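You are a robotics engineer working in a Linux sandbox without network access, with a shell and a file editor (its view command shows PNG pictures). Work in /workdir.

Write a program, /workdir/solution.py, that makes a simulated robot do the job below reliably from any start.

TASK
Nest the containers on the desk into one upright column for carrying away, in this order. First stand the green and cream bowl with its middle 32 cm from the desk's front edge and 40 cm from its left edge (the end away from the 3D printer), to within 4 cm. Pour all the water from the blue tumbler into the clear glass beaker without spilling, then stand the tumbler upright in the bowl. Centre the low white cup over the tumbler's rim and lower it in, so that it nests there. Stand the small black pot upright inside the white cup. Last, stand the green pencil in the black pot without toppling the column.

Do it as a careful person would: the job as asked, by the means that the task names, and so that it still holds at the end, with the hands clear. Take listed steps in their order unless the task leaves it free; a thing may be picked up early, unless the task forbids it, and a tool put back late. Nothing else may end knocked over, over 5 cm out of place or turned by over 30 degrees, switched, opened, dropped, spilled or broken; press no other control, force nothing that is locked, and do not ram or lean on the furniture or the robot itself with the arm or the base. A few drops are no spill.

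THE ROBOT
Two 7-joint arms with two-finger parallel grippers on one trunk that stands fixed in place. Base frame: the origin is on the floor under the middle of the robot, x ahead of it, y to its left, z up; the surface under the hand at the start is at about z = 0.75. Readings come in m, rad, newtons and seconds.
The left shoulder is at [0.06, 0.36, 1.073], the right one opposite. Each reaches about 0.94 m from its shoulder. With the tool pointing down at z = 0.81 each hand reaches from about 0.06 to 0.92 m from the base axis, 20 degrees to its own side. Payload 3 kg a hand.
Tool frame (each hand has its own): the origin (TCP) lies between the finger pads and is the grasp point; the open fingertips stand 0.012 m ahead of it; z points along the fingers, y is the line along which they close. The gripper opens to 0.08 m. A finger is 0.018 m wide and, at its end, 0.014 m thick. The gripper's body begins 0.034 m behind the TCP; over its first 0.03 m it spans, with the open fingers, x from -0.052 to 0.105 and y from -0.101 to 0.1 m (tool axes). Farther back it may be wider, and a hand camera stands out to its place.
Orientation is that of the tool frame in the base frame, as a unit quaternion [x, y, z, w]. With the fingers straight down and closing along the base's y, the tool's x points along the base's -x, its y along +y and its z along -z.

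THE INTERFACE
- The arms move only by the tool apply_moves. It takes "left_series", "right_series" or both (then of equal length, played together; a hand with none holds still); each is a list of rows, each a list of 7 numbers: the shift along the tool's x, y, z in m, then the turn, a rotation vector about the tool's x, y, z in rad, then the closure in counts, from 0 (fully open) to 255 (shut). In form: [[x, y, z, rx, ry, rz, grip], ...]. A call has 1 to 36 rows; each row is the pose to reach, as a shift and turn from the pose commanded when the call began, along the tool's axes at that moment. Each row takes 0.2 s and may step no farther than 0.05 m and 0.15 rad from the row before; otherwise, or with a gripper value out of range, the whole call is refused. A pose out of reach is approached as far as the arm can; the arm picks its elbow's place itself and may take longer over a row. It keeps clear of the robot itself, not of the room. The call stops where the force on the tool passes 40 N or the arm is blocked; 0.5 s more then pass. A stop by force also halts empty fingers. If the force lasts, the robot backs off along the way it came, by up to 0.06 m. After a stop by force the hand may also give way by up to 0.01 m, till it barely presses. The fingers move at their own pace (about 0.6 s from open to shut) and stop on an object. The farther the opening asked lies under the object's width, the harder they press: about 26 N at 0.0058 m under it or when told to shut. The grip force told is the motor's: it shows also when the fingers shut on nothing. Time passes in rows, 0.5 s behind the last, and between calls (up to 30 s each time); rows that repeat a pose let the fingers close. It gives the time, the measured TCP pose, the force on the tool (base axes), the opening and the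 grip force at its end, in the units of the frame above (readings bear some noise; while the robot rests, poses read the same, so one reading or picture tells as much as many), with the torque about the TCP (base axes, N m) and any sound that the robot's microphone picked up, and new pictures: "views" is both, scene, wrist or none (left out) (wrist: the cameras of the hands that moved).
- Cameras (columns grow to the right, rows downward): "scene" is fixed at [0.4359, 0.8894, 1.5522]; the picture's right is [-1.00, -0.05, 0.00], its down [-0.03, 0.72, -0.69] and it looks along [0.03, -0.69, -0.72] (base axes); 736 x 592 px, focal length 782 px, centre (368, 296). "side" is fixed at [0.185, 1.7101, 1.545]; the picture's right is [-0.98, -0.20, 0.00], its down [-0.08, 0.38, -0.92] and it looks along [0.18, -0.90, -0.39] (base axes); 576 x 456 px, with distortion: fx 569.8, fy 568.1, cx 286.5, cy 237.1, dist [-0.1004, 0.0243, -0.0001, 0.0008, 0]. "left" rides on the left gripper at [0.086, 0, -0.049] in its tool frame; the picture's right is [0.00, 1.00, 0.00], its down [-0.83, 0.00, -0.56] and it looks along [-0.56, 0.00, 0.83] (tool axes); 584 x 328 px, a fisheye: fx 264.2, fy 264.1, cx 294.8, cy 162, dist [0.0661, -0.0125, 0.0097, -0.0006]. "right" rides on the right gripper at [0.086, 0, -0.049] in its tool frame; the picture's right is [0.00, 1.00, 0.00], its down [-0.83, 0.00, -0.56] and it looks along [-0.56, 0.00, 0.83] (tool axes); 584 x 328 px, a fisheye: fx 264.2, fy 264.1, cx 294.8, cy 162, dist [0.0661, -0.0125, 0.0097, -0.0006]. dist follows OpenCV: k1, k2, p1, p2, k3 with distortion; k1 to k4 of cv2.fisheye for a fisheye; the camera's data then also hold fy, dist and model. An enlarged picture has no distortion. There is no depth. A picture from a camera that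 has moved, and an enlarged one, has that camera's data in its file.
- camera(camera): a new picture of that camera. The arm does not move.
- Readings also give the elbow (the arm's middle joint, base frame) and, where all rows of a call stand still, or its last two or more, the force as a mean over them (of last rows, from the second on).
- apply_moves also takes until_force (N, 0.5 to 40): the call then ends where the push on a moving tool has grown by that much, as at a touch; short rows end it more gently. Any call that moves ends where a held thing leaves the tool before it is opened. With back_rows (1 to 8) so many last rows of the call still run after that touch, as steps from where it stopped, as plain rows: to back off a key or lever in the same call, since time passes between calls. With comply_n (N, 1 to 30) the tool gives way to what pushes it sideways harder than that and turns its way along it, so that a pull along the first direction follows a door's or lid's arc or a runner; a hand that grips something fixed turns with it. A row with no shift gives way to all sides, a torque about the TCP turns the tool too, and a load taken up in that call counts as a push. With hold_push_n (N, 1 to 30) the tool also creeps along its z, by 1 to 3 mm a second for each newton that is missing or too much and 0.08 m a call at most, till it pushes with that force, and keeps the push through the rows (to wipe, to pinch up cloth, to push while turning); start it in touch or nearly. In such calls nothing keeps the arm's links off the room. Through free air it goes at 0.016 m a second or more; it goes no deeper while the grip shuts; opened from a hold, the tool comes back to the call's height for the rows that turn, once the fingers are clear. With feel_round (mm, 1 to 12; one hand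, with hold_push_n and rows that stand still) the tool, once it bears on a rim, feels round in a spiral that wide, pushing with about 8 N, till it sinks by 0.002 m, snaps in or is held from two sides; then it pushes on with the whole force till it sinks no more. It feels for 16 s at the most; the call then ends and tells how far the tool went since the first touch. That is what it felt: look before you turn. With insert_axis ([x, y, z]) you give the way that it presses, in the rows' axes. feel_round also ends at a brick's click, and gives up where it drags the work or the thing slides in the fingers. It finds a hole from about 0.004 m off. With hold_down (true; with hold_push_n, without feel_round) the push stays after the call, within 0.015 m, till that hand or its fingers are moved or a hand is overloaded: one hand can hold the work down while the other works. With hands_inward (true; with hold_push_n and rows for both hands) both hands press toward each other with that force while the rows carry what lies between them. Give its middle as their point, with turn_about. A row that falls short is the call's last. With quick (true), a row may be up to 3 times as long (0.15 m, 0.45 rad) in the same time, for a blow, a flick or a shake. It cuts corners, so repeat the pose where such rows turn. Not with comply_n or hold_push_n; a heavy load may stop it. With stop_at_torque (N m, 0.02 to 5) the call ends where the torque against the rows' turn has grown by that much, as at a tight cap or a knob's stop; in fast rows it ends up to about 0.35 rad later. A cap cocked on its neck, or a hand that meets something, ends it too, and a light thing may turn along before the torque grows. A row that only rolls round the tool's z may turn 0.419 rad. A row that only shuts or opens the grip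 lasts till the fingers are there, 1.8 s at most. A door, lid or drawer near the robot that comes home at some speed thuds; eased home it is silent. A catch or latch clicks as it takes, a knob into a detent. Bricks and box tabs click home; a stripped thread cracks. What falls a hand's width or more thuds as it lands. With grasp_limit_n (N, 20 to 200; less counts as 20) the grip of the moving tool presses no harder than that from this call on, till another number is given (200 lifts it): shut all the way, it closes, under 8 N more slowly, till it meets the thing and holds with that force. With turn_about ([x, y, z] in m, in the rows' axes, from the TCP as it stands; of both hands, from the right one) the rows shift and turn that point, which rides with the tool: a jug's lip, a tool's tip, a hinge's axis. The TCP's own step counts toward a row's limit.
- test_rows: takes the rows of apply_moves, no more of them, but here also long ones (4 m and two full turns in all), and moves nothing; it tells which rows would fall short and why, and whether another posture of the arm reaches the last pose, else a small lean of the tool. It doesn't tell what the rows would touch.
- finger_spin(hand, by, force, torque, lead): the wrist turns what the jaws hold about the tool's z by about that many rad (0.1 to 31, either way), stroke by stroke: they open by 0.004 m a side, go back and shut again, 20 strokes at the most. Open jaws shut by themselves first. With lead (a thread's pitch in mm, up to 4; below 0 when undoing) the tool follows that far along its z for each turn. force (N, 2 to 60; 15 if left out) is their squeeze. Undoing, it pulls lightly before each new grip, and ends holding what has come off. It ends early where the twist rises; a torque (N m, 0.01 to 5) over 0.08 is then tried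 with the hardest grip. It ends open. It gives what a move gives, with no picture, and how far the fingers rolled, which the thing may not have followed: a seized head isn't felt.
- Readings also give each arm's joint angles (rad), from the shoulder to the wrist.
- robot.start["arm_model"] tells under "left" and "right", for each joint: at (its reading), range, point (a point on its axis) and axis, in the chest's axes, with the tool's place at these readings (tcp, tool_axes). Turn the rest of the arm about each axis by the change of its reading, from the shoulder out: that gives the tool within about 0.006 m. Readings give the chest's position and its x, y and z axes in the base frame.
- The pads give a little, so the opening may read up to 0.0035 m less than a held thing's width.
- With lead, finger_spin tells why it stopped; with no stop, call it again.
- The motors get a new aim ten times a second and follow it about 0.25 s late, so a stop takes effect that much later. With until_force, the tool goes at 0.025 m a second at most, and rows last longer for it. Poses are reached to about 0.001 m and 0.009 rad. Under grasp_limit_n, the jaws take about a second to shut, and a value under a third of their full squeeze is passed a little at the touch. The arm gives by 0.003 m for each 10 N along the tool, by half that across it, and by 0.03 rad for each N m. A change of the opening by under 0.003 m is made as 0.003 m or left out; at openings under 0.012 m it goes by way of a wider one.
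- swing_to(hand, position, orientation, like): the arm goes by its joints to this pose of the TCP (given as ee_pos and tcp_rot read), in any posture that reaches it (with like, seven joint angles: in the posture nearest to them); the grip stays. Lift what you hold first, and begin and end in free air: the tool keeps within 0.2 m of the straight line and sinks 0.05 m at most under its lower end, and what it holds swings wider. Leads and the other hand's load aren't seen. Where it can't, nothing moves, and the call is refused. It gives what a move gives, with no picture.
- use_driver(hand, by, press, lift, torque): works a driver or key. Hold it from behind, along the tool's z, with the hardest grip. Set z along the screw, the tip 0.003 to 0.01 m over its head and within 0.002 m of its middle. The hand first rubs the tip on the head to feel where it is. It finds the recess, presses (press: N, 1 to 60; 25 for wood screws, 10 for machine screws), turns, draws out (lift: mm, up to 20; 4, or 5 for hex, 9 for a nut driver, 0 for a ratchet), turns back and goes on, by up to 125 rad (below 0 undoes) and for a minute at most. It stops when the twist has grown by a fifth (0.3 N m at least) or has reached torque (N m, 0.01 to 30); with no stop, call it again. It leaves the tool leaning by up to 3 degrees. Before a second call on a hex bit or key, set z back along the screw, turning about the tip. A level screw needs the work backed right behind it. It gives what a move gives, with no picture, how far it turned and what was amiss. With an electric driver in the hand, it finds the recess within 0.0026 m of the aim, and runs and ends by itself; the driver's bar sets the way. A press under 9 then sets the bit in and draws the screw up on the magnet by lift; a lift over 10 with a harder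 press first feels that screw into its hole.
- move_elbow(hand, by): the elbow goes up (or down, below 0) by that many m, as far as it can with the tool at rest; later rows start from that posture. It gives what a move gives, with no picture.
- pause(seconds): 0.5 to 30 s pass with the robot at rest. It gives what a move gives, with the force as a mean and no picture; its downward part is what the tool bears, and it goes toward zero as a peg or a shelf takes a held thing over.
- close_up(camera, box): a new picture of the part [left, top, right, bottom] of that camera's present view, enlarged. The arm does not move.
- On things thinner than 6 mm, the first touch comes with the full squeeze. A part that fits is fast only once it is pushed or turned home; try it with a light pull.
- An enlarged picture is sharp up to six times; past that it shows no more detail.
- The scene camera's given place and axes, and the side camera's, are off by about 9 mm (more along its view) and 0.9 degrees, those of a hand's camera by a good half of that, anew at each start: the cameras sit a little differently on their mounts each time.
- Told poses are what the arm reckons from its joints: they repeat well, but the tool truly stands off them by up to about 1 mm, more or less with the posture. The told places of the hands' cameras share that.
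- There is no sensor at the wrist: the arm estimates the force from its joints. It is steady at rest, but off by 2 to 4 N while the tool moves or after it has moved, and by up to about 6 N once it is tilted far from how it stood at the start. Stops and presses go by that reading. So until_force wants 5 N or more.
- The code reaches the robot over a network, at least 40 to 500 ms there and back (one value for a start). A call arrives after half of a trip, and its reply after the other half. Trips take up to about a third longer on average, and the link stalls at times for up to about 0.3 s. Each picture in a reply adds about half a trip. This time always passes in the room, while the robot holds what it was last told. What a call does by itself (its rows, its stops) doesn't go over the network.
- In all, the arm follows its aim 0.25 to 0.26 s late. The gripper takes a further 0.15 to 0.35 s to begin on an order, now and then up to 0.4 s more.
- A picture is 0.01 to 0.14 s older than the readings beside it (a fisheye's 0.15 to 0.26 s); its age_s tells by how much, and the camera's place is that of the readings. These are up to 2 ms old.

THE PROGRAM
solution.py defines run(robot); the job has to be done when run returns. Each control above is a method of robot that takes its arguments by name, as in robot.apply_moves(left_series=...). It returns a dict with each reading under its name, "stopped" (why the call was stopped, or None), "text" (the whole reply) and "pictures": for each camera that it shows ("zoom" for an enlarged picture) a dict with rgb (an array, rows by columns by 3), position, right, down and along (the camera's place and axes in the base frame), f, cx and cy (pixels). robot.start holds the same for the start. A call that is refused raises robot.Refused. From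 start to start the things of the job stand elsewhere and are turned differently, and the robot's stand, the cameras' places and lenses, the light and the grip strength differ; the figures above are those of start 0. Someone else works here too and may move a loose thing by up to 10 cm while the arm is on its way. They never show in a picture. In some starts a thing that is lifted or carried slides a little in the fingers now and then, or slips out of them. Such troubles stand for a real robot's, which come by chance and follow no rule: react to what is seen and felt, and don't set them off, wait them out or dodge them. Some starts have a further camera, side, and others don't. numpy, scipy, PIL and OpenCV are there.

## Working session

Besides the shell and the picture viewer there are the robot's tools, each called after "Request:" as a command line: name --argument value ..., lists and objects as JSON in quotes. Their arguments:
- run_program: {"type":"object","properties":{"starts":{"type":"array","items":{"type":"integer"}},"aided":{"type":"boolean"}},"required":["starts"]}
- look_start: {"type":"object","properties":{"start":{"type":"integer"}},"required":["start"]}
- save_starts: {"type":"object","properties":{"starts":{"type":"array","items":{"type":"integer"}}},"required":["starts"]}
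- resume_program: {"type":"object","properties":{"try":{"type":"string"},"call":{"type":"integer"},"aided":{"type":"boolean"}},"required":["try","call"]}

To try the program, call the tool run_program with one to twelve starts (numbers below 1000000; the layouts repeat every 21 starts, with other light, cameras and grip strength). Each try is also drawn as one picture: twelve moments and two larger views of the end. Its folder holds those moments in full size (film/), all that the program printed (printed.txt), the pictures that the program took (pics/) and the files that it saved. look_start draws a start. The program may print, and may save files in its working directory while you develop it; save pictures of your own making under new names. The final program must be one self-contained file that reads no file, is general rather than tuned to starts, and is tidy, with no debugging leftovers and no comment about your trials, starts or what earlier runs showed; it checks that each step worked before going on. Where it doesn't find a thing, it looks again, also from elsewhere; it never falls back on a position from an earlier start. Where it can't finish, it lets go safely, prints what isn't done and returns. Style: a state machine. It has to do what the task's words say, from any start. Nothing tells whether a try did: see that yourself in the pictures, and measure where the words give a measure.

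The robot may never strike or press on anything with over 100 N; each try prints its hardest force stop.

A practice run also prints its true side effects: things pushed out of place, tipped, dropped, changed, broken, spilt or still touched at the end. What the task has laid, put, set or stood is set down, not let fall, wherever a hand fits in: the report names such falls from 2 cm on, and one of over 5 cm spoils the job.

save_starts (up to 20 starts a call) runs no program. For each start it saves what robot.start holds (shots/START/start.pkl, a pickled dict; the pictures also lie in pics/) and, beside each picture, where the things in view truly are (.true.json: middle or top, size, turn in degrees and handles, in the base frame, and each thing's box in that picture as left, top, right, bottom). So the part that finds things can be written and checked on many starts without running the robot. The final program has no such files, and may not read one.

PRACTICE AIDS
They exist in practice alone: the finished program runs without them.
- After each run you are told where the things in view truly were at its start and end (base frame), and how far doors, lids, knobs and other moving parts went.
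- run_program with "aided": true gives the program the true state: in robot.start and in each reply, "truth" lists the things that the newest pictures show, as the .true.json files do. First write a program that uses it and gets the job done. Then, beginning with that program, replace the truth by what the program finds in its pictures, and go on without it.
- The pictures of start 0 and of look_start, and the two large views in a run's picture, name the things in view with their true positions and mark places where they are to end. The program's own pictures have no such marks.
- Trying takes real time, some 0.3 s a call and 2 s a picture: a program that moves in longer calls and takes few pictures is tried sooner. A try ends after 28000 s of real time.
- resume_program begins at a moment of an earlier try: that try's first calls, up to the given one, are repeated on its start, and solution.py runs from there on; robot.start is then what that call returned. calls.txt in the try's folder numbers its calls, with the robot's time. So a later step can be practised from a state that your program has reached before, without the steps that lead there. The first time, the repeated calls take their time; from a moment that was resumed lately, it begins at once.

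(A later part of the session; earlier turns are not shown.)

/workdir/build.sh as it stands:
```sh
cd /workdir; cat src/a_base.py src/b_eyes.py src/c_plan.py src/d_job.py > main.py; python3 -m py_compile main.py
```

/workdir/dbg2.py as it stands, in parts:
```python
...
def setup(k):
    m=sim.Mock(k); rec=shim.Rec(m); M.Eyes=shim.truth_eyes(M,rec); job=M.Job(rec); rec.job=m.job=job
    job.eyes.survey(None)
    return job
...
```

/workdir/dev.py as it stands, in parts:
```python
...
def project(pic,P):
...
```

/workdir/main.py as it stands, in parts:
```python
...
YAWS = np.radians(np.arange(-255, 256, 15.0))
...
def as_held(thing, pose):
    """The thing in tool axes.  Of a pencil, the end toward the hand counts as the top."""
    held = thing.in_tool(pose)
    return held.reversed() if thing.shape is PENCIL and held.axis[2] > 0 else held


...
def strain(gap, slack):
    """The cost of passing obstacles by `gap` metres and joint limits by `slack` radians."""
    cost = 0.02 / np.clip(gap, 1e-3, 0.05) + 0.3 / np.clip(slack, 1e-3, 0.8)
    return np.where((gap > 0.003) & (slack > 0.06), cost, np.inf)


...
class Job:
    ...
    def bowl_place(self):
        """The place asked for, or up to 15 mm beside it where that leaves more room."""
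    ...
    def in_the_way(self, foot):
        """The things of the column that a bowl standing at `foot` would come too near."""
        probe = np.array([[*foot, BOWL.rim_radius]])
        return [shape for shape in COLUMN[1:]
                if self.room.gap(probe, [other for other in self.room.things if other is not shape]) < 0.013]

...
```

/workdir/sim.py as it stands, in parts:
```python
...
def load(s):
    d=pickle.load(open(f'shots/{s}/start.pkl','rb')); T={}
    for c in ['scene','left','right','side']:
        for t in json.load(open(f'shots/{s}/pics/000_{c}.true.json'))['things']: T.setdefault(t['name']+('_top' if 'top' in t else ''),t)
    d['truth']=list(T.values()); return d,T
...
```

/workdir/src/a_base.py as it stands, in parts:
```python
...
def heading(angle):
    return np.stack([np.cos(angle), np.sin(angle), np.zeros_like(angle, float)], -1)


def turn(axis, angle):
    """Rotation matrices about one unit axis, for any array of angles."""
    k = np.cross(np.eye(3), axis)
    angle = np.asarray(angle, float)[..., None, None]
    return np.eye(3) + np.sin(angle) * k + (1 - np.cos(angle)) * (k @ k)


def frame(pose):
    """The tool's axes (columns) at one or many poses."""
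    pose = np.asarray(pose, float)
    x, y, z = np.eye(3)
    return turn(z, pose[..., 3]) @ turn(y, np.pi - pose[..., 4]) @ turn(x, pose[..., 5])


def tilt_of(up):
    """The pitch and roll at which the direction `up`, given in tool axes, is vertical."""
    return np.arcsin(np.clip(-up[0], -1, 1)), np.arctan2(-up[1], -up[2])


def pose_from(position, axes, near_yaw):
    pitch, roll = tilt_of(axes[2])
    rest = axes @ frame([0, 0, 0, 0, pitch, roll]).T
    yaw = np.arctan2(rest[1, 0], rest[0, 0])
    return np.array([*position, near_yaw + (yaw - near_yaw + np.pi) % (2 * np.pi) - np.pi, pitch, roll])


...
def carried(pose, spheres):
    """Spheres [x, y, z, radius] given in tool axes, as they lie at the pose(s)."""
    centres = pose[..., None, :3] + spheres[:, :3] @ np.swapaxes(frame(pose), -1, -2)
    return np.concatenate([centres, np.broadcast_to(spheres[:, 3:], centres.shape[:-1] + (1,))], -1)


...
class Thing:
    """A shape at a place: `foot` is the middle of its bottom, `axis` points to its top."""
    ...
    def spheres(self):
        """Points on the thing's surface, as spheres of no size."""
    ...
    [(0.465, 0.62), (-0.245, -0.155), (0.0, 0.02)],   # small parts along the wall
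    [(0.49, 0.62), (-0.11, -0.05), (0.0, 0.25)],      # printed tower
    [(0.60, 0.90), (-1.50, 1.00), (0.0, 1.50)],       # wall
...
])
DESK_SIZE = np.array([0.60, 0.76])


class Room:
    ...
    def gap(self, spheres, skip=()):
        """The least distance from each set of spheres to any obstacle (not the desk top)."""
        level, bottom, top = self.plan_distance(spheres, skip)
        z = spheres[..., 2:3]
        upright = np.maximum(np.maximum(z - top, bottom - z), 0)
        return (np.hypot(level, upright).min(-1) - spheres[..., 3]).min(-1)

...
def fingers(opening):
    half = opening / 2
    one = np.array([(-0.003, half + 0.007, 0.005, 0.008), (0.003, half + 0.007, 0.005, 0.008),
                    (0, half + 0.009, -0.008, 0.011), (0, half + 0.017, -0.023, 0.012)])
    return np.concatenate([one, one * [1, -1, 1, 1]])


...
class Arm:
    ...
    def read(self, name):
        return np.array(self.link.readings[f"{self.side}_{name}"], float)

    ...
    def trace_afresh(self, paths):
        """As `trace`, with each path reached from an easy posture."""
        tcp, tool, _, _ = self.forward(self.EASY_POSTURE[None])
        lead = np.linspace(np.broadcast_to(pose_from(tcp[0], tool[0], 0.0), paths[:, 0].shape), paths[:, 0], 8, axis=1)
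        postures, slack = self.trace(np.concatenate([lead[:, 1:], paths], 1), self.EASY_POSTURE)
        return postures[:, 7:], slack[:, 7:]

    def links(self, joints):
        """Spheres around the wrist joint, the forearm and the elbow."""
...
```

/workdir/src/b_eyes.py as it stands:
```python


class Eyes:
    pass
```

View /workdir/v/m.png

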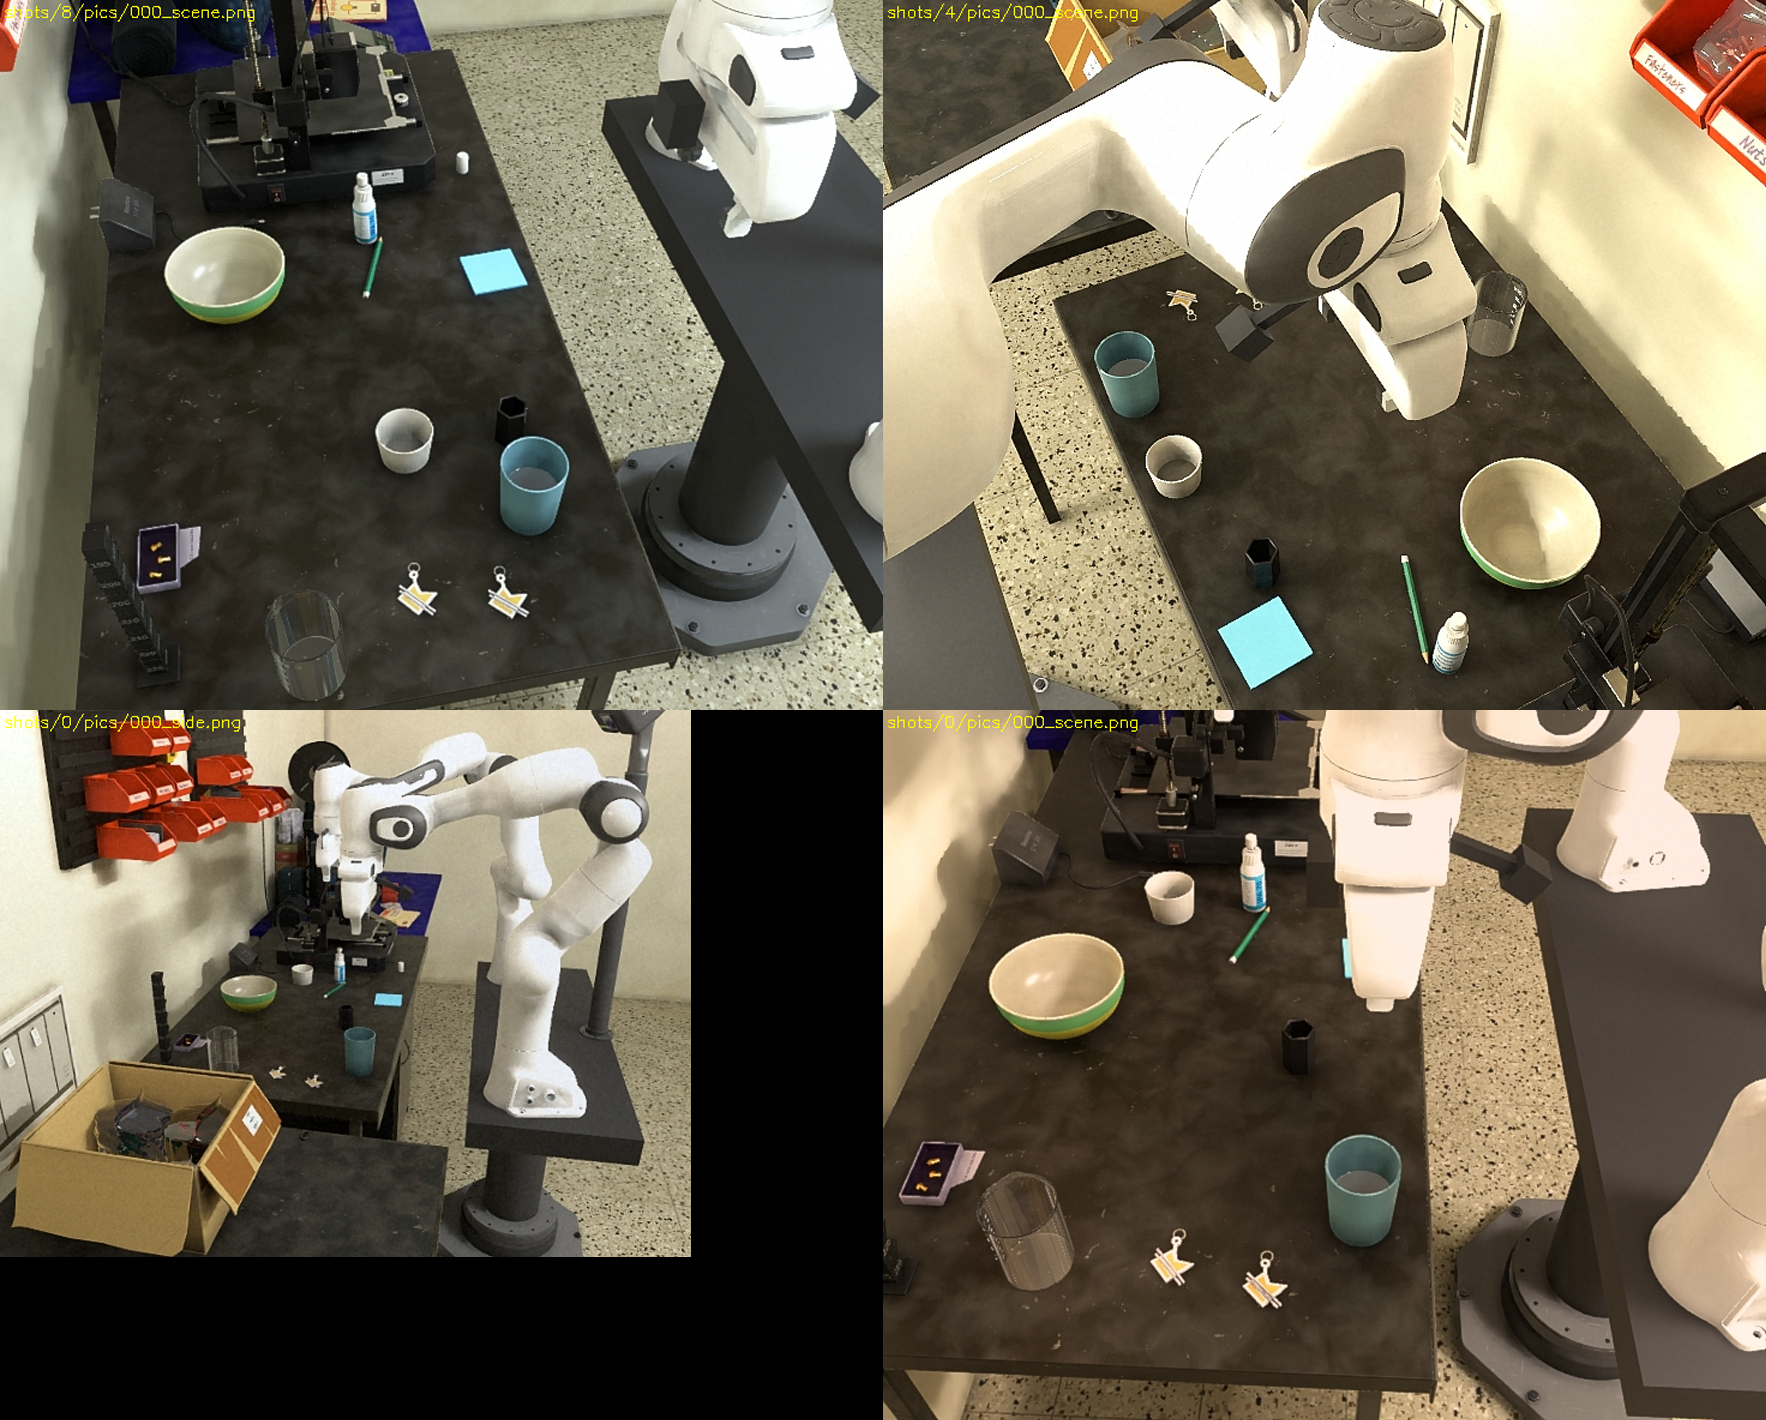

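```bash
cd /workdir && python3 - <<'EOF'
import sim,numpy as np,json,os,pickle
seen={}
for s in range(40):
    d=pickle.load(open(f'shots/{s}/start.pkl','rb'))
    T={}
    for c in ['scene','left','right','side']:
        f=f'shots/{s}/pics/000_{c}.true.json'
        if os.path.exists(f):
            for t in json.load(open(f))['things']: T.setdefault(t['name']+('_top' if 'top' in t else ''),t)
    corner=np.array(T['black desk top_top']['top'])+[-.3,.38,0]
    for n,t in T.items():
        if n not in seen: seen[n]=1; print(s,n,corner,{a:b for a,b in t.items() if a not in('name','box')}) if s else None
    p=d['pictures']
    print(s,corner[:2],'scene',np.round(p['scene']['position'],2),'side',np.round(p['side']['position'],2) if 'side' in p else None)
EOF
```

```text
0 [0.35 0.5 ] scene [0.44 0.89 1.55] side [0.18 1.71 1.54]
1 parts bin [0.35 0.4  0.75] {'centre': [0.963, -0.162, 1.262], 'size': [0.1, 0.16, 0.072], 'yaw': -90.0, 'tilt': 2, 'foot_top_z': [1.223, 1.3]}
1 [0.35 0.4 ] scene [0.46 0.79 1.6 ] side [-0.01  1.17  1.38]
2 pin bag [0.3  0.45 0.75] {'centre': [0.953, -0.112, 1.272], 'size': [0.072, 0.052, 0.085], 'yaw': -90.0, 'tilt': 2, 'foot_top_z': [1.229, 1.315]}
2 [0.3  0.45] scene [0.68 0.69 1.7 ] side [0.13 1.22 1.48]
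3 filament [0.3  0.5  0.75] {'centre': [0.556, -0.474, 1.144], 'corners': [[0.568, -0.53, 1.34], [0.543, -0.377, 0.98], [0.542, -0.377, 0.977], [0.568, -0.53, 1.34]], 'top_z': 1.34}
3 head end stop [0.3  0.5  0.75] {'centre': [0.555, -0.331, 0.942], 'moves': 'slides', 'axis': [0.0, 1.0, 0.0], 'now': -0.0, 'shut_open': [0.0, 0.002]}
3 [0.3 0.5] scene [0.85 0.66 1.76] side [ 0.18 -0.8   1.27]
4 [0.35 0.4 ] scene [ 0.28 -0.56  1.77] side [0.91 0.94 1.21]
5 tape roll [0.3  0.45 0.75] {'centre': [0.891, 0.226, 1.262], 'size': [0.068, 0.068, 0.024], 'yaw': -90.0, 'tilt': 2, 'foot_top_z': [1.249, 1.275]}
5 wooden block [0.3  0.45 0.75] {'centre': [0.904, 0.228, 1.24], 'size': [0.07, 0.1, 0.022], 'yaw': -90.0, 'tilt': 2, 'foot_top_z': [1.227, 1.252]}
5 [0.3  0.45] scene [0.89 0.56 1.73] side [-0.02  0.81  1.15]
6 printer gantry [0.4  0.45 0.75] {'centre': [0.69, -0.458, 0.941], 'moves': 'slides', 'axis': [0.0, 0.0, 1.0], 'now': -0.0, 'shut_open': [0.0, 0.2]}
6 [0.4  0.45] scene [0.03 0.94 1.88] side [0.44 1.01 1.33]
7 [0.35 0.4 ] scene [0.28 0.7  1.66] side [ 0.07 -0.79  1.33]
8 [0.4 0.5] scene [0.72 0.87 1.66] side [ 0.13 -0.68  1.32]
9 rubber foot [0.4  0.5  0.75] {'centre': [0.96, -0.093, 1.242], 'size': [0.024, 0.024, 0.03], 'yaw': -90.0, 'tilt': 2, 'foot_top_z': [1.227, 1.258]}
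9 [0.4 0.5] scene [0.97 0.56 1.77] side [ 0.15 -0.7   1.32]
10 [0.3  0.45] scene [0.21 0.67 1.74] side [ 0.07 -0.82  1.23]
11 [0.35 0.5 ] scene [0.9  0.7  1.72] side [0.45 1.43 1.22]
12 [0.35 0.5 ] scene [0.38 0.89 1.61] side [0.42 1.46 1.18]
13 [0.3  0.45] scene [0.03 0.71 1.57] side [0.81 1.3  1.44]
14 [0.4 0.4] scene [0.28 0.71 1.66] side [-0.03 -0.72  1.31]
15 [0.3 0.5] scene [0.87 0.64 1.73] side [-0.18  1.18  1.41]
16 printed test tower [0.35 0.4  0.75] {'centre': [0.87, 0.32, 0.871], 'size': [0.04, 0.04, 0.242], 'yaw': -90.0, 'tilt': 0, 'foot_top_z': [0.75, 0.992]}
16 [0.35 0.4 ] scene [0.4  0.74 1.64] side [-0.03  1.13  1.45]
17 sticky note [0.35 0.45 0.75] {'centre': [0.411, -0.135, 0.754], 'corners': [[0.452, -0.169, 0.754], [0.446, -0.094, 0.754], [0.371, -0.1, 0.753], [0.377, -0.175, 0.753]], 'top_z': 0.754, 'own_corners': [[0.371, -0.1, 0.753], [0.377, -0.175, 0.753], [0.452, -0.169, 0.754], [0.446, -0.094, 0.754]], 'lies_open': 1.0}
17 sticky note pad [0.35 0.45 0.75] {'centre': [0.411, -0.135, 0.751], 'size': [0.076, 0.076, 0.003], 'yaw': -85.0, 'tilt': 0, 'foot_top_z': [0.75, 0.753]}
17 [0.35 0.45] scene [0.   0.67 1.54] side [0.71 1.02 1.23]
18 [0.4  0.45] scene [0.82 0.64 1.78] side [0.1  0.89 1.14]
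19 pennant key tag [0.4  0.4  0.75] {'centre': [0.65, 0.287, 0.753], 'size': [0.045, 0.058, 0.005], 'yaw': -142.0, 'tilt': 0, 'foot_top_z': [0.75, 0.755]}
19 [0.4 0.4] scene [0.91 0.53 1.79] side [0.58 0.96 1.36]
20 [0.4 0.5] scene [0.59 0.7  1.75] side [0.95 0.98 1.31]
21 [0.35 0.5 ] scene [0.87 0.65 1.78] side [0.08 0.93 1.36]
22 [0.35 0.4 ] scene [0.73 0.74 1.65] side [0.04 0.85 1.2 ]
23 [0.3  0.45] scene [0.71 0.91 1.44] side [-0.03  1.19  1.42]
24 [0.3 0.5] scene [ 0.22 -0.62  1.57] side [0.58 1.09 1.24]
25 [0.35 0.4 ] scene [0.15 0.76 1.57] side [ 0.16 -0.9   1.23]
26 [0.3  0.45] scene [0.76 0.79 1.58] side [0.45 1.3  1.43]
27 [0.4  0.45] scene [0.99 0.54 1.75] side [0.32 0.99 1.26]
28 [0.35 0.4 ] scene [0.87 0.62 1.68] side [0.62 0.98 1.21]
29 [0.4 0.5] scene [0.71 0.73 1.78] side [-0.14  0.67  1.33]
30 [0.4 0.5] scene [0.83 0.75 1.74] side [0.55 1.08 1.31]
31 [0.3  0.45] scene [0.26 0.76 1.65] side [ 0.17 -0.84  1.25]
32 [0.35 0.5 ] scene [0.92 0.63 1.75] side [-0.11  1.12  1.5 ]
33 [0.35 0.5 ] scene [0.2  0.61 1.79] side [0.2  1.02 1.28]
34 [0.3  0.45] scene [0.32 0.64 1.77] side [0.45 1.01 1.27]
35 [0.4 0.4] scene [0.51 0.79 1.62] side [0.52 1.35 1.27]
36 [0.3 0.5] scene [0.16 0.69 1.68] side [0.25 1.35 1.4 ]
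37 nut bag [0.35 0.4  0.75] {'centre': [0.947, -0.174, 1.252], 'size': [0.053, 0.05, 0.048], 'yaw': -90.0, 'tilt': 2, 'foot_top_z': [1.228, 1.277]}
37 [0.35 0.4 ] scene [0.41 0.79 1.59] side [ 0.15 -0.84  1.28]
38 [0.35 0.45] scene [0.67 0.75 1.71] side [0.48 1.32 1.51]
39 [0.4  0.45] scene [0.01 0.63 1.46] side [0.97 0.93 1.28]
```

```bash
cd /workdir && cat > ovl.py <<'EOF'
import sys,pickle,numpy as np,cv2,dev,sim
def box(img,pic,corner,b,col,s):
    (x0,x1),(y0,y1),(z0,z1)=b
    P=np.array([[x,y,z] for x in(x0,x1) for y in(y0,y1) for z in(z0,z1)])+corner
    for i in range(8):
        for k in(1,2,4):
            if not i&k:
                L=np.linspace(P[i],P[i|k],12); q=(L-pic['position'])@np.array(pic['along'])
                uv=dev.project(pic,L)[q>0.1]*s
                if len(uv)>1 and np.abs(uv).max()<1e4: cv2.polylines(img,[uv.round().astype(np.int32)],False,col,1,cv2.LINE_AA)
def draw(items,boxes,out,s=1.5,cols=2):
    ims=[]
    for k,c in items:
        d,T=sim.load(k); corner=np.array(T['black desk top_top']['top'])+[-.3,.38,0]; pic=d['pictures'][c]
        img=cv2.resize(np.ascontiguousarray(pic['rgb'][...,::-1]),None,fx=s,fy=s,interpolation=cv2.INTER_CUBIC)
        for b in boxes: box(img,pic,corner,b,(0,255,0),s)
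        ims.append(img)
    H=max(i.shape[0] for i in ims); W=max(i.shape[1] for i in ims)
    ims=[np.pad(i,((0,H-i.shape[0]),(0,W-i.shape[1]),(0,0))) for i in ims]
    while len(ims)%cols: ims.append(ims[0]*0)
    cv2.imwrite(out,np.vstack([np.hstack(ims[i:i+cols]) for i in range(0,len(ims),cols)]))
if __name__=='__main__':
    draw([(0,'side'),(3,'side'),(36,'side'),(25,'side')],[[(0.13,0.62),(0.10,0.60),(0,0.24)],[(0.5,0.54),(-0.10,-0.06),(0,0.242)]],'v/m.png')
EOF
python3 ovl.py
```

```text
(no output)
```

View /workdir/v/m.png

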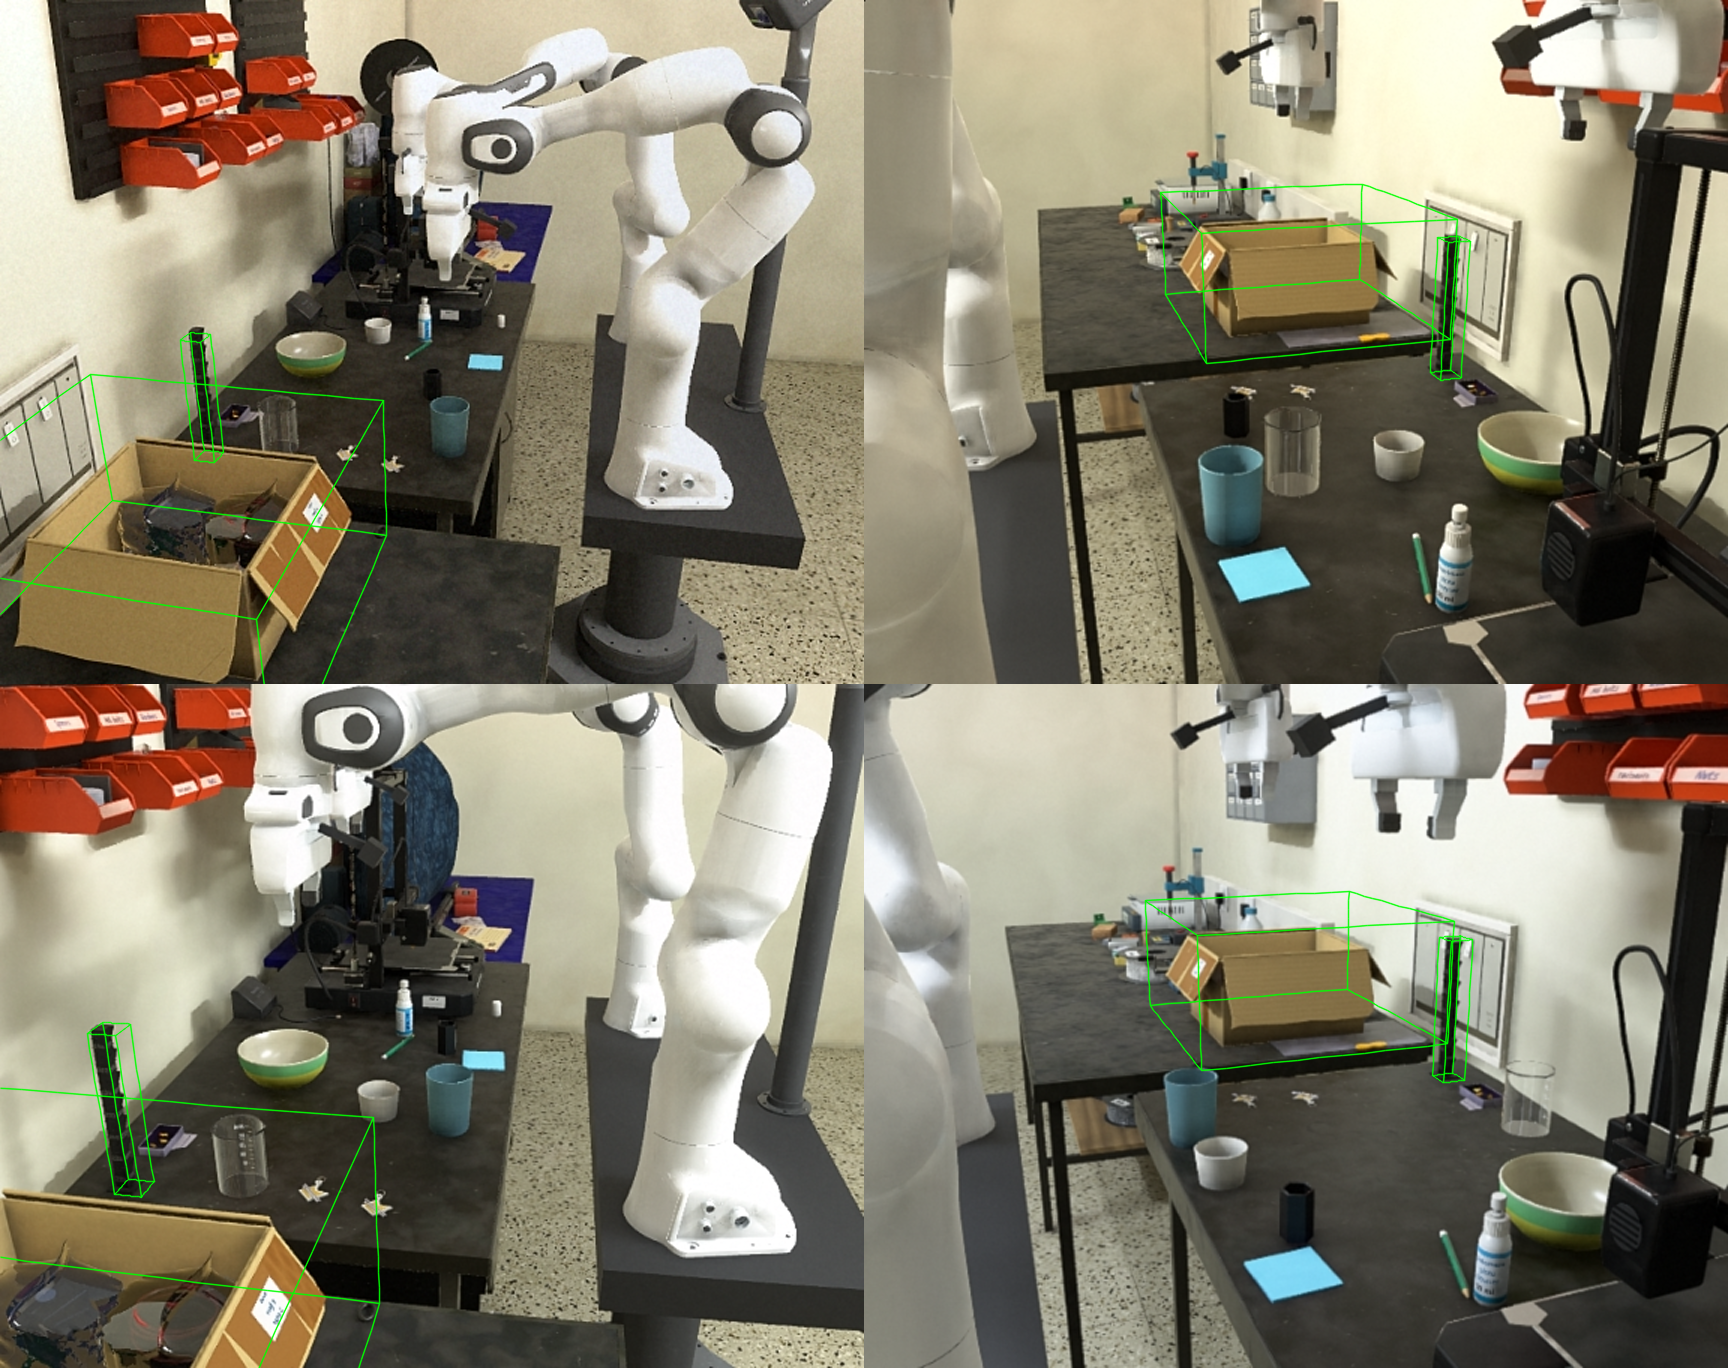

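```bash
cd /workdir && cat > tri.py <<'EOF'
import numpy as np,dev,sim
from scipy.optimize import least_squares
def tri(obs,s=1.5):
    L=[]
    for k,c,u,v in obs:
        d,T=sim.load(k); L.append((d['pictures'][c],np.array(T['black desk top_top']['top'])+[-.3,.38,0],np.array([u,v])/s))
    r=least_squares(lambda p:np.concatenate([dev.project(pic,p+c)-uv for pic,c,uv in L]),[.3,.2,.1]); print(r.x.round(3),np.abs(r.fun).max().round(1))
if __name__=='__main__':
    tri([(0,'side',318,460),(36,'side',272,536),(3,'side',364,232),(25,'side',354,269)])
    tri([(0,'side',128,440),(3,'side',509,228),(25,'side',504,268)])
    tri([(0,'side',350,515),(36,'side',325,625),(3,'side',336,290),(25,'side',331,320)])
EOF
python3 tri.py
```

```text
[0.198 0.227 0.196] 6.0
[0.496 0.21  0.189] 6.9
[0.152 0.225 0.099] 6.4
```

```bash
cd /workdir && python3 - <<'EOF'
from tri import tri
tri([(0,'side',78,345),(3,'side',658,222),(25,'side',653,244)])
tri([(0,'side',97,470),(3,'side',646,360),(25,'side',641,384)])
tri([(0,'side',535,285),(36,'side',533,317)])
tri([(3,'side',181,375),(25,'side',171,400),(0,'side',560,548)])
EOF
```

```text
[0.7   0.005 0.243] 2.3
[ 0.701  0.004 -0.019] 4.2
[ 0.034 -1.798 -0.257] 13.2
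[-0.151  0.095  0.009] 2.1
```

```bash
cd /workdir && python3 - <<'EOF'
import re
s=open('src/a_base.py').read()
a=s.index("    [(0.49, 0.62), (-0.11, -0.05)"); b=s.index("])\nDESK_SIZE")
s=s[:a]+"""    [(0.503, 0.537), (-0.097, -0.063), (0.0, 0.247)],  # printed tower
    [(0.69, 0.90), (-1.50, 1.00), (0.0, 1.50)],       # wall
    [(0.52, 0.70), (-1.25, 0.00), (0.46, 1.00)],      # bins on the wall
    [(-0.16, 0.70), (0.08, 1.00), (0.0, 0.025)],      # next desk
    [(0.14, 0.56), (0.16, 0.60), (0.0, 0.205)],       # carton on it
"""+s[b:]
open('src/a_base.py','w').write(s)
EOF
sh build.sh
cat > dbg3.py <<'EOF'
import sys,numpy as np, sim, shim, main as M
from dbg2 import setup
from scipy.spatial.transform import Rotation as Rot
def paths(held,beaker,yaws,delta,tmax=102,n=10):
    tilts=np.radians(np.linspace(0,tmax,n)); st=np.radians([0,30,45,60,90])
    short=np.interp(tilts,st,[0.054,0.021,0.014,0.012,0.012]); over=np.interp(tilts,st,[0.023,0.040,0.034,0.027,0.021])
    p,r=M.tilt_of(held.axis); out=[]
    for y in yaws:
        d=M.heading(np.array(y+delta)); R0=M.frame([0,0,0,y,p,r]); lip=held.top+0.036*R0.T@d; ps=[]; ny=y
        for t,s,o in zip(tilts,short,over):
            R=M.turn(np.cross(M.UP,d),t)@R0; ps.append(M.pose_from(beaker.top+o*M.UP-s*d-R@lip,R,ny)); ny=ps[-1][3]
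        out.append(ps)
    return np.array(out)
fam=[(30,0),(-30,180),(40,0),(-40,180),(30,30),(30,-30),(-30,150),(-30,210),(40,45),(40,-45),(-40,135),(-40,225)]
print(fam)
for k in range(21):
    job=setup(k); R=job.room; P=job.planner
    R.things[M.BOWL]=M.Thing(M.BOWL,job.bowl_place(),M.UP); R.stacked=[M.BOWL]
    if job.in_the_way(job.bowl_place()): del R.things[M.CUP]
    T=R.things[M.TUMBLER]; line=''
    for p,dl in fam:
        pose=np.array([*(T.top-0.0145*M.UP),0,np.radians(p),0]); held=M.as_held(T,pose); best=(99,'',0,0,0)
        pa=paths(held,R.things[M.BEAKER],M.YAWS,np.radians(dl))
        hand=M.carried(pa,np.concatenate([M.HAND,M.fingers(.072)])); tb=M.carried(pa,held.spheres())
        g=np.minimum(R.gap(hand,[M.TUMBLER]),R.gap(tb,[M.TUMBLER,M.BEAKER])).min(1)
        for arm in job.arms:
            po,sl=arm.trace_afresh(pa); gg=np.minimum(g,R.gap(arm.links(po)).min(1)); c=M.strain(gg,sl.min(1)); i=np.argmin(c)
            if c[i]<best[0]: best=(c[i],arm.side[0],np.degrees(M.YAWS[i]),gg[i]*1000,sl[i].min())
        line+=' %s%4d/%2d/%.1f'%best[1:] if best[1] else '      --     '
    print('%2d'%k,R.things[M.BEAKER].foot[:2].round(2),line)
EOF
OMP_NUM_THREADS=1 python3 dbg3.py
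```

```text
[(30, 0), (-30, 180), (40, 0), (-40, 180), (30, 30), (30, -30), (-30, 150), (-30, 210), (40, 45), (40, -45), (-40, 135), (-40, 225)]
 0 [0.74 0.39]  l -90/12/0.8 l -75/10/0.7 l -90/12/0.8 l -90/12/0.9 l  75/21/0.3 l -59/21/0.8 l-210/16/0.2 l-105/20/0.5 l  45/12/0.3 l -29/12/0.5 l 119/12/0.2 l-135/12/0.3
 1 [0.42 0.25]  r 150/22/0.7 r 150/15/0.6 l-119/34/0.3 r 150/26/0.7 r 119/21/0.9 r  14/21/0.4 r 195/20/0.5 r 119/20/0.2 r 105/12/0.6 r  14/12/0.2 l -59/12/0.6 r -45/12/0.2
 2 [0.78 0.14]       --           --           --           --      l  59/21/0.3      --           --      l-119/20/0.4 l  45/12/0.2      --           --      l-150/12/0.3
 3 [0.45 0.1 ]  r 119/22/0.9 r 135/15/1.0 r 119/34/0.9 r 135/26/1.0 r  90/21/0.7 r 150/21/0.6 l -90/20/0.7 r 105/20/0.9 l-150/12/0.8 r 165/12/0.3 l -59/12/0.9 r  90/12/0.7
 4 [0.86 0.07]       --           --           --           --           --           --           --           --           --           --           --           --     
 5 [0.78 0.11]       --           --           --           --      l  59/21/0.1      --           --      l-119/20/0.1 l  29/ 9/0.4      --           --      l-150/12/0.3
 6 [0.49 0.27]  l-119/22/0.5 l -90/15/0.5 l-119/34/0.4 l -90/26/0.4 r 119/21/0.7 r   0/21/0.4 l -59/20/0.6      --      l-135/12/0.8 r  29/12/0.4 l -59/12/0.8 r 255/12/0.3
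 7 [0.69 0.32]  l-105/22/1.0 l -59/ 9/0.6 l -59/23/0.6 l-105/26/0.9 l-135/21/0.7 l -75/21/0.8 l  75/20/0.1 l  75/20/0.3 l-135/12/0.4 l -29/12/0.4 l 119/ 3/0.1 l-119/12/0.2
 8 [0.77 0.45]       --      l  90/ 3/0.1 l  90/11/0.1 l -75/11/0.4 l  90/ 7/0.3 l -29/13/0.5      --      l -90/ 7/0.3 l  75/12/0.2 l -14/12/0.5      --      l-105/12/0.2
 9 [0.75 0.39]  l -90/22/0.8 l -75/14/0.6 l -75/29/0.6 l -90/26/0.8 l-119/21/0.4 l -59/21/0.8 l-210/20/0.2 l-105/20/0.5 l  45/12/0.3 l -29/12/0.5      --      l-135/12/0.3
10 [0.66 0.36]  l-105/22/1.0 l -59/ 8/0.8 l -59/11/0.8 l -90/26/1.0 l-119/19/0.9 l -59/21/0.8 l  90/20/0.2 l -90/20/0.2 l-135/10/0.7 l -29/12/0.4 l 119/ 7/0.2 l-119/12/0.2
11 [0.51 0.29]  l-105/22/0.5 l -90/15/0.5 l-105/34/0.5 l -90/26/0.5 l-135/21/0.7 r   0/21/0.3 l -59/20/0.7      --      l-135/12/0.8 r  14/12/0.4 l -45/12/0.9 l  14/12/0.2
12 [0.61 0.29]  l-119/22/0.8 l-105/15/0.8 l-119/34/0.8 l-119/26/0.7 l-105/21/0.8 l -75/21/0.7 l -90/20/0.8 l-135/20/0.6 l-135/12/0.9      --      l -59/12/0.8 l  29/12/0.4
13 [0.65 0.27]  l -75/22/0.9 l-105/15/1.0 l -90/34/1.0 l -75/26/0.8 l-119/21/0.8 l -75/21/0.8 l -59/20/1.0 l-150/20/0.7 l-135/12/0.6 l -45/12/0.3 l -29/12/0.3 l-150/12/0.2
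14 [0.76 0.33]  l-105/ 7/0.5 l  90/15/0.1 l  75/10/0.1 l -90/16/0.7 l  90/21/0.2 l -45/21/0.7 l  90/20/0.1 l -90/20/0.2 l  59/12/0.2 l -29/12/0.6      --      l-119/12/0.2
15 [0.65 0.39]  l -75/22/0.9 l -59/15/0.9 l -59/29/0.8 l-105/26/0.9 l-119/21/0.9 l -59/21/0.8 l  90/20/0.2 l-105/20/0.6 l-135/12/0.8 l -29/12/0.3      --      l-135/12/0.2
16 [0.44 0.2 ]  r 150/22/0.9 r 135/15/0.7 r 150/26/0.8 r 150/26/0.8 r 105/21/0.9 r 180/21/0.6 r 195/20/0.6 r 119/20/0.4 l-165/12/0.7 r  14/12/0.1 l -59/12/0.7 r -59/12/0.2
17 [0.74 0.27]  l -75/22/0.2 l -75/15/0.3 l -75/22/0.4 l -90/ 9/0.6 l  45/18/0.4 l -59/21/0.8 l-210/20/0.1 l-135/20/0.7 l  14/12/0.4 l -45/12/0.5 l-225/12/0.2 l-165/12/0.5
18 [0.76 0.22]  l -90/22/0.4 l  90/11/0.1 l -90/34/0.5 l  90/18/0.1 l-135/ 9/0.1 l -75/21/0.8 l-225/20/0.1      --           --      l -45/12/0.6 l-225/12/0.2      --     
19 [0.75 0.35]       --           --      l  75/ 6/0.1 l -75/18/0.3 l  90/ 9/0.2 l -29/15/0.4 l  75/19/0.2 l -90/ 9/0.2 l  59/11/0.2 l   0/12/0.2      --      l-119/11/0.2
20 [0.74 0.38]  l -90/22/0.8 l -75/15/0.7 l -75/34/0.7 l -90/26/0.9 l-119/21/0.6 l -59/21/0.8 l-210/20/0.2 l-105/20/0.5 l  29/12/0.3 l -29/12/0.5      --      l-150/12/0.4
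```

```bash
cd /workdir && cat > dbg4.py <<'EOF'
import sys,numpy as np, sim, shim, main as M
from dbg2 import setup,worst
def paths(held,beaker,yaws,delta,tmax=100,n=10,extra=0):
    tilts=np.radians(np.linspace(0,tmax,n)); st=np.radians([0,30,45,60,90])
    short=np.interp(tilts,st,[0.054,0.021,0.014,0.012,0.012]); over=np.interp(tilts,st,[0.023,0.040,0.034,0.027,0.021])+extra
    p,r=M.tilt_of(held.axis); out=[]
    for y in yaws:
        d=M.heading(np.array(y+delta)); R0=M.frame([0,0,0,y,p,r]); lip=held.top+0.036*R0.T@d; ps=[]; ny=y
        for t,s,o in zip(tilts,short,over):
            R=M.turn(np.cross(M.UP,d),t)@R0; ps.append(M.pose_from(beaker.top+o*M.UP-s*d-R@lip,R,ny)); ny=ps[-1][3]
        out.append(ps)
    return np.array(out)
for k in (4,5,2):
    job=setup(k); R=job.room; P=job.planner
    R.things[M.BOWL]=M.Thing(M.BOWL,job.bowl_place(),M.UP); R.stacked=[M.BOWL]
    if job.in_the_way(job.bowl_place()): del R.things[M.CUP]
    T=R.things[M.TUMBLER]
    for p in (30,45,55,65,-45,-55,-65):
      line=''
      for dl in (30,45,55,65,-30,-45,-55,-65):
        if p<0: dl=180+dl
        d=min(0.0145,(0.033-0.036*np.sin(np.radians(abs(p))))/np.cos(np.radians(p))+0.006)
        pose=np.array([*(T.top-d*M.UP),0,np.radians(p),0]); pose[:3]-=0.003*M.frame(pose)[:,2]; held=M.as_held(T,pose); best=(99,'',0,0,0,0)
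        for extra in (0,.01,.02,.03):
          pa=paths(held,R.things[M.BEAKER],M.YAWS,np.radians(dl),extra=extra)
          hand=M.carried(pa,np.concatenate([M.HAND,M.fingers(.072)])); tb=M.carried(pa,held.spheres())
          g=np.minimum(R.gap(hand,[M.TUMBLER]),R.gap(tb,[M.TUMBLER,M.BEAKER])).min(1)
          if g.max()<0.009: continue
          for arm in job.arms:
            po,sl=arm.trace_afresh(pa); gg=np.minimum(g,R.gap(arm.links(po)).min(1)); c=M.strain(gg,sl.min(1)); i=np.argmin(c)
            if c[i]<best[0]: best=(c[i],arm.side[0],np.degrees(M.YAWS[i]),gg[i]*1000,sl[i].min(),extra*1000)
          break
        line+=' %s%4d/%2d/%.2f+%2d'%best[1:] if best[1] else '        --       '
      print('%2d p%3d'%(k,p),line)
EOF
OMP_NUM_THREADS=1 python3 dbg4.py
```

```text
 4 p 30         --               --               --               --               --               --               --               --       
 4 p 45         --               --               --        l   0/ 8/0.26+10        --               --        l -45/ 9/0.31+10 l -45/ 9/0.33+10
 4 p 55         --        l  29/ 5/0.16+ 0        --               --               --               --        l -29/12/0.12+10 l -29/11/0.36+10
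 4 p 65         --        l  29/ 8/0.19+ 0 r  59/12/0.07+ 0 r  45/17/0.18+10        --               --        r   0/12/0.18+10 r  14/12/0.18+10
 4 p-45         --               --        l-165/11/0.22+ 0 l-180/ 9/0.18+10        --               --               --        l-210/ 9/0.22+10
 4 p-55         --        l-165/ 8/0.33+ 0 l-165/11/0.19+ 0 l-180/15/0.09+10        --               --               --               --       
 4 p-65  l-150/20/0.29+ 0 l-165/16/0.35+ 0 l-165/12/0.24+ 0 l-180/17/0.07+10        --               --               --        r 195/12/0.15+10
 5 p 30  l  59/23/0.13+ 0 l  45/14/0.29+ 0 l  29/11/0.25+10        --               --               --        l -45/11/0.60+10        --       
 5 p 45  l  45/19/0.25+ 0 r  75/15/0.28+ 0 r  59/11/0.28+ 0 r  59/ 9/0.35+10        --        r -14/ 5/0.07+ 0 r   0/11/0.31+ 0 l -29/ 9/0.32+10
 5 p 55  l  45/18/0.13+ 0 l  45/11/0.13+ 0 r  75/ 8/0.28+ 0 r  45/15/0.40+10        --        r   0/16/0.31+ 0 r   0/ 3/0.25+ 0 l -29/12/0.17+10
 5 p 65         --               --               --               --        r -14/25/0.10+ 0 r -14/ 8/0.20+ 0 r   0/ 5/0.10+ 0 l -45/ 6/0.12+10
 5 p-45  l-135/18/0.53+ 0 l-150/15/0.28+ 0 l-165/11/0.14+ 0 l-180/ 3/0.07+10        --               --               --        l-195/ 9/0.55+10
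 5 p-55  l-135/18/0.59+ 0 l-135/16/0.37+ 0 l-165/10/0.16+ 0        --               --        r 180/16/0.31+ 0 r 195/ 8/0.25+ 0 l-180/12/0.41+10
 5 p-65  l-135/18/0.60+ 0 l-150/16/0.51+ 0 r-105/12/0.25+ 0 l-135/16/0.10+10 r 165/25/0.10+ 0 r 180/15/0.34+ 0 l-180/12/0.23+ 0 l-165/17/0.27+10
 2 p 30  l  59/23/0.34+ 0 l  45/14/0.35+ 0 l  29/11/0.30+10        --               --               --        l -59/11/0.50+10        --       
 2 p 45  l  59/24/0.21+ 0 l  45/15/0.28+ 0 l  45/11/0.12+ 0 r  59/ 9/0.32+10        --               --               --        l -14/ 9/0.25+10
 2 p 55  l  59/24/0.12+ 0 r  75/16/0.18+ 0 r  59/11/0.22+ 0 r  59/15/0.30+10        --               --               --        r  14/14/0.17+10
 2 p 65         --               --        r  75/12/0.10+ 0 r  45/ 8/0.31+10        --        r   0/12/0.16+ 0 r  14/12/0.09+ 0 r  14/11/0.11+10
 2 p-45  l-119/24/0.32+ 0 l-150/15/0.29+ 0 l-165/11/0.16+ 0 l-180/ 9/0.09+10        --               --        r 180/ 3/0.10+ 0 l-195/ 9/0.54+10
 2 p-55  l-135/24/0.61+ 0 l-135/16/0.42+ 0 l-165/11/0.15+ 0 l-165/14/0.19+10        --               --        r 180/ 3/0.20+ 0 l-180/12/0.29+10
 2 p-65  l-135/21/0.70+ 0 l-150/16/0.49+ 0        --        l-165/17/0.06+10        --        r 180/14/0.30+ 0 r 195/12/0.23+ 0 l-165/14/0.47+10
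```

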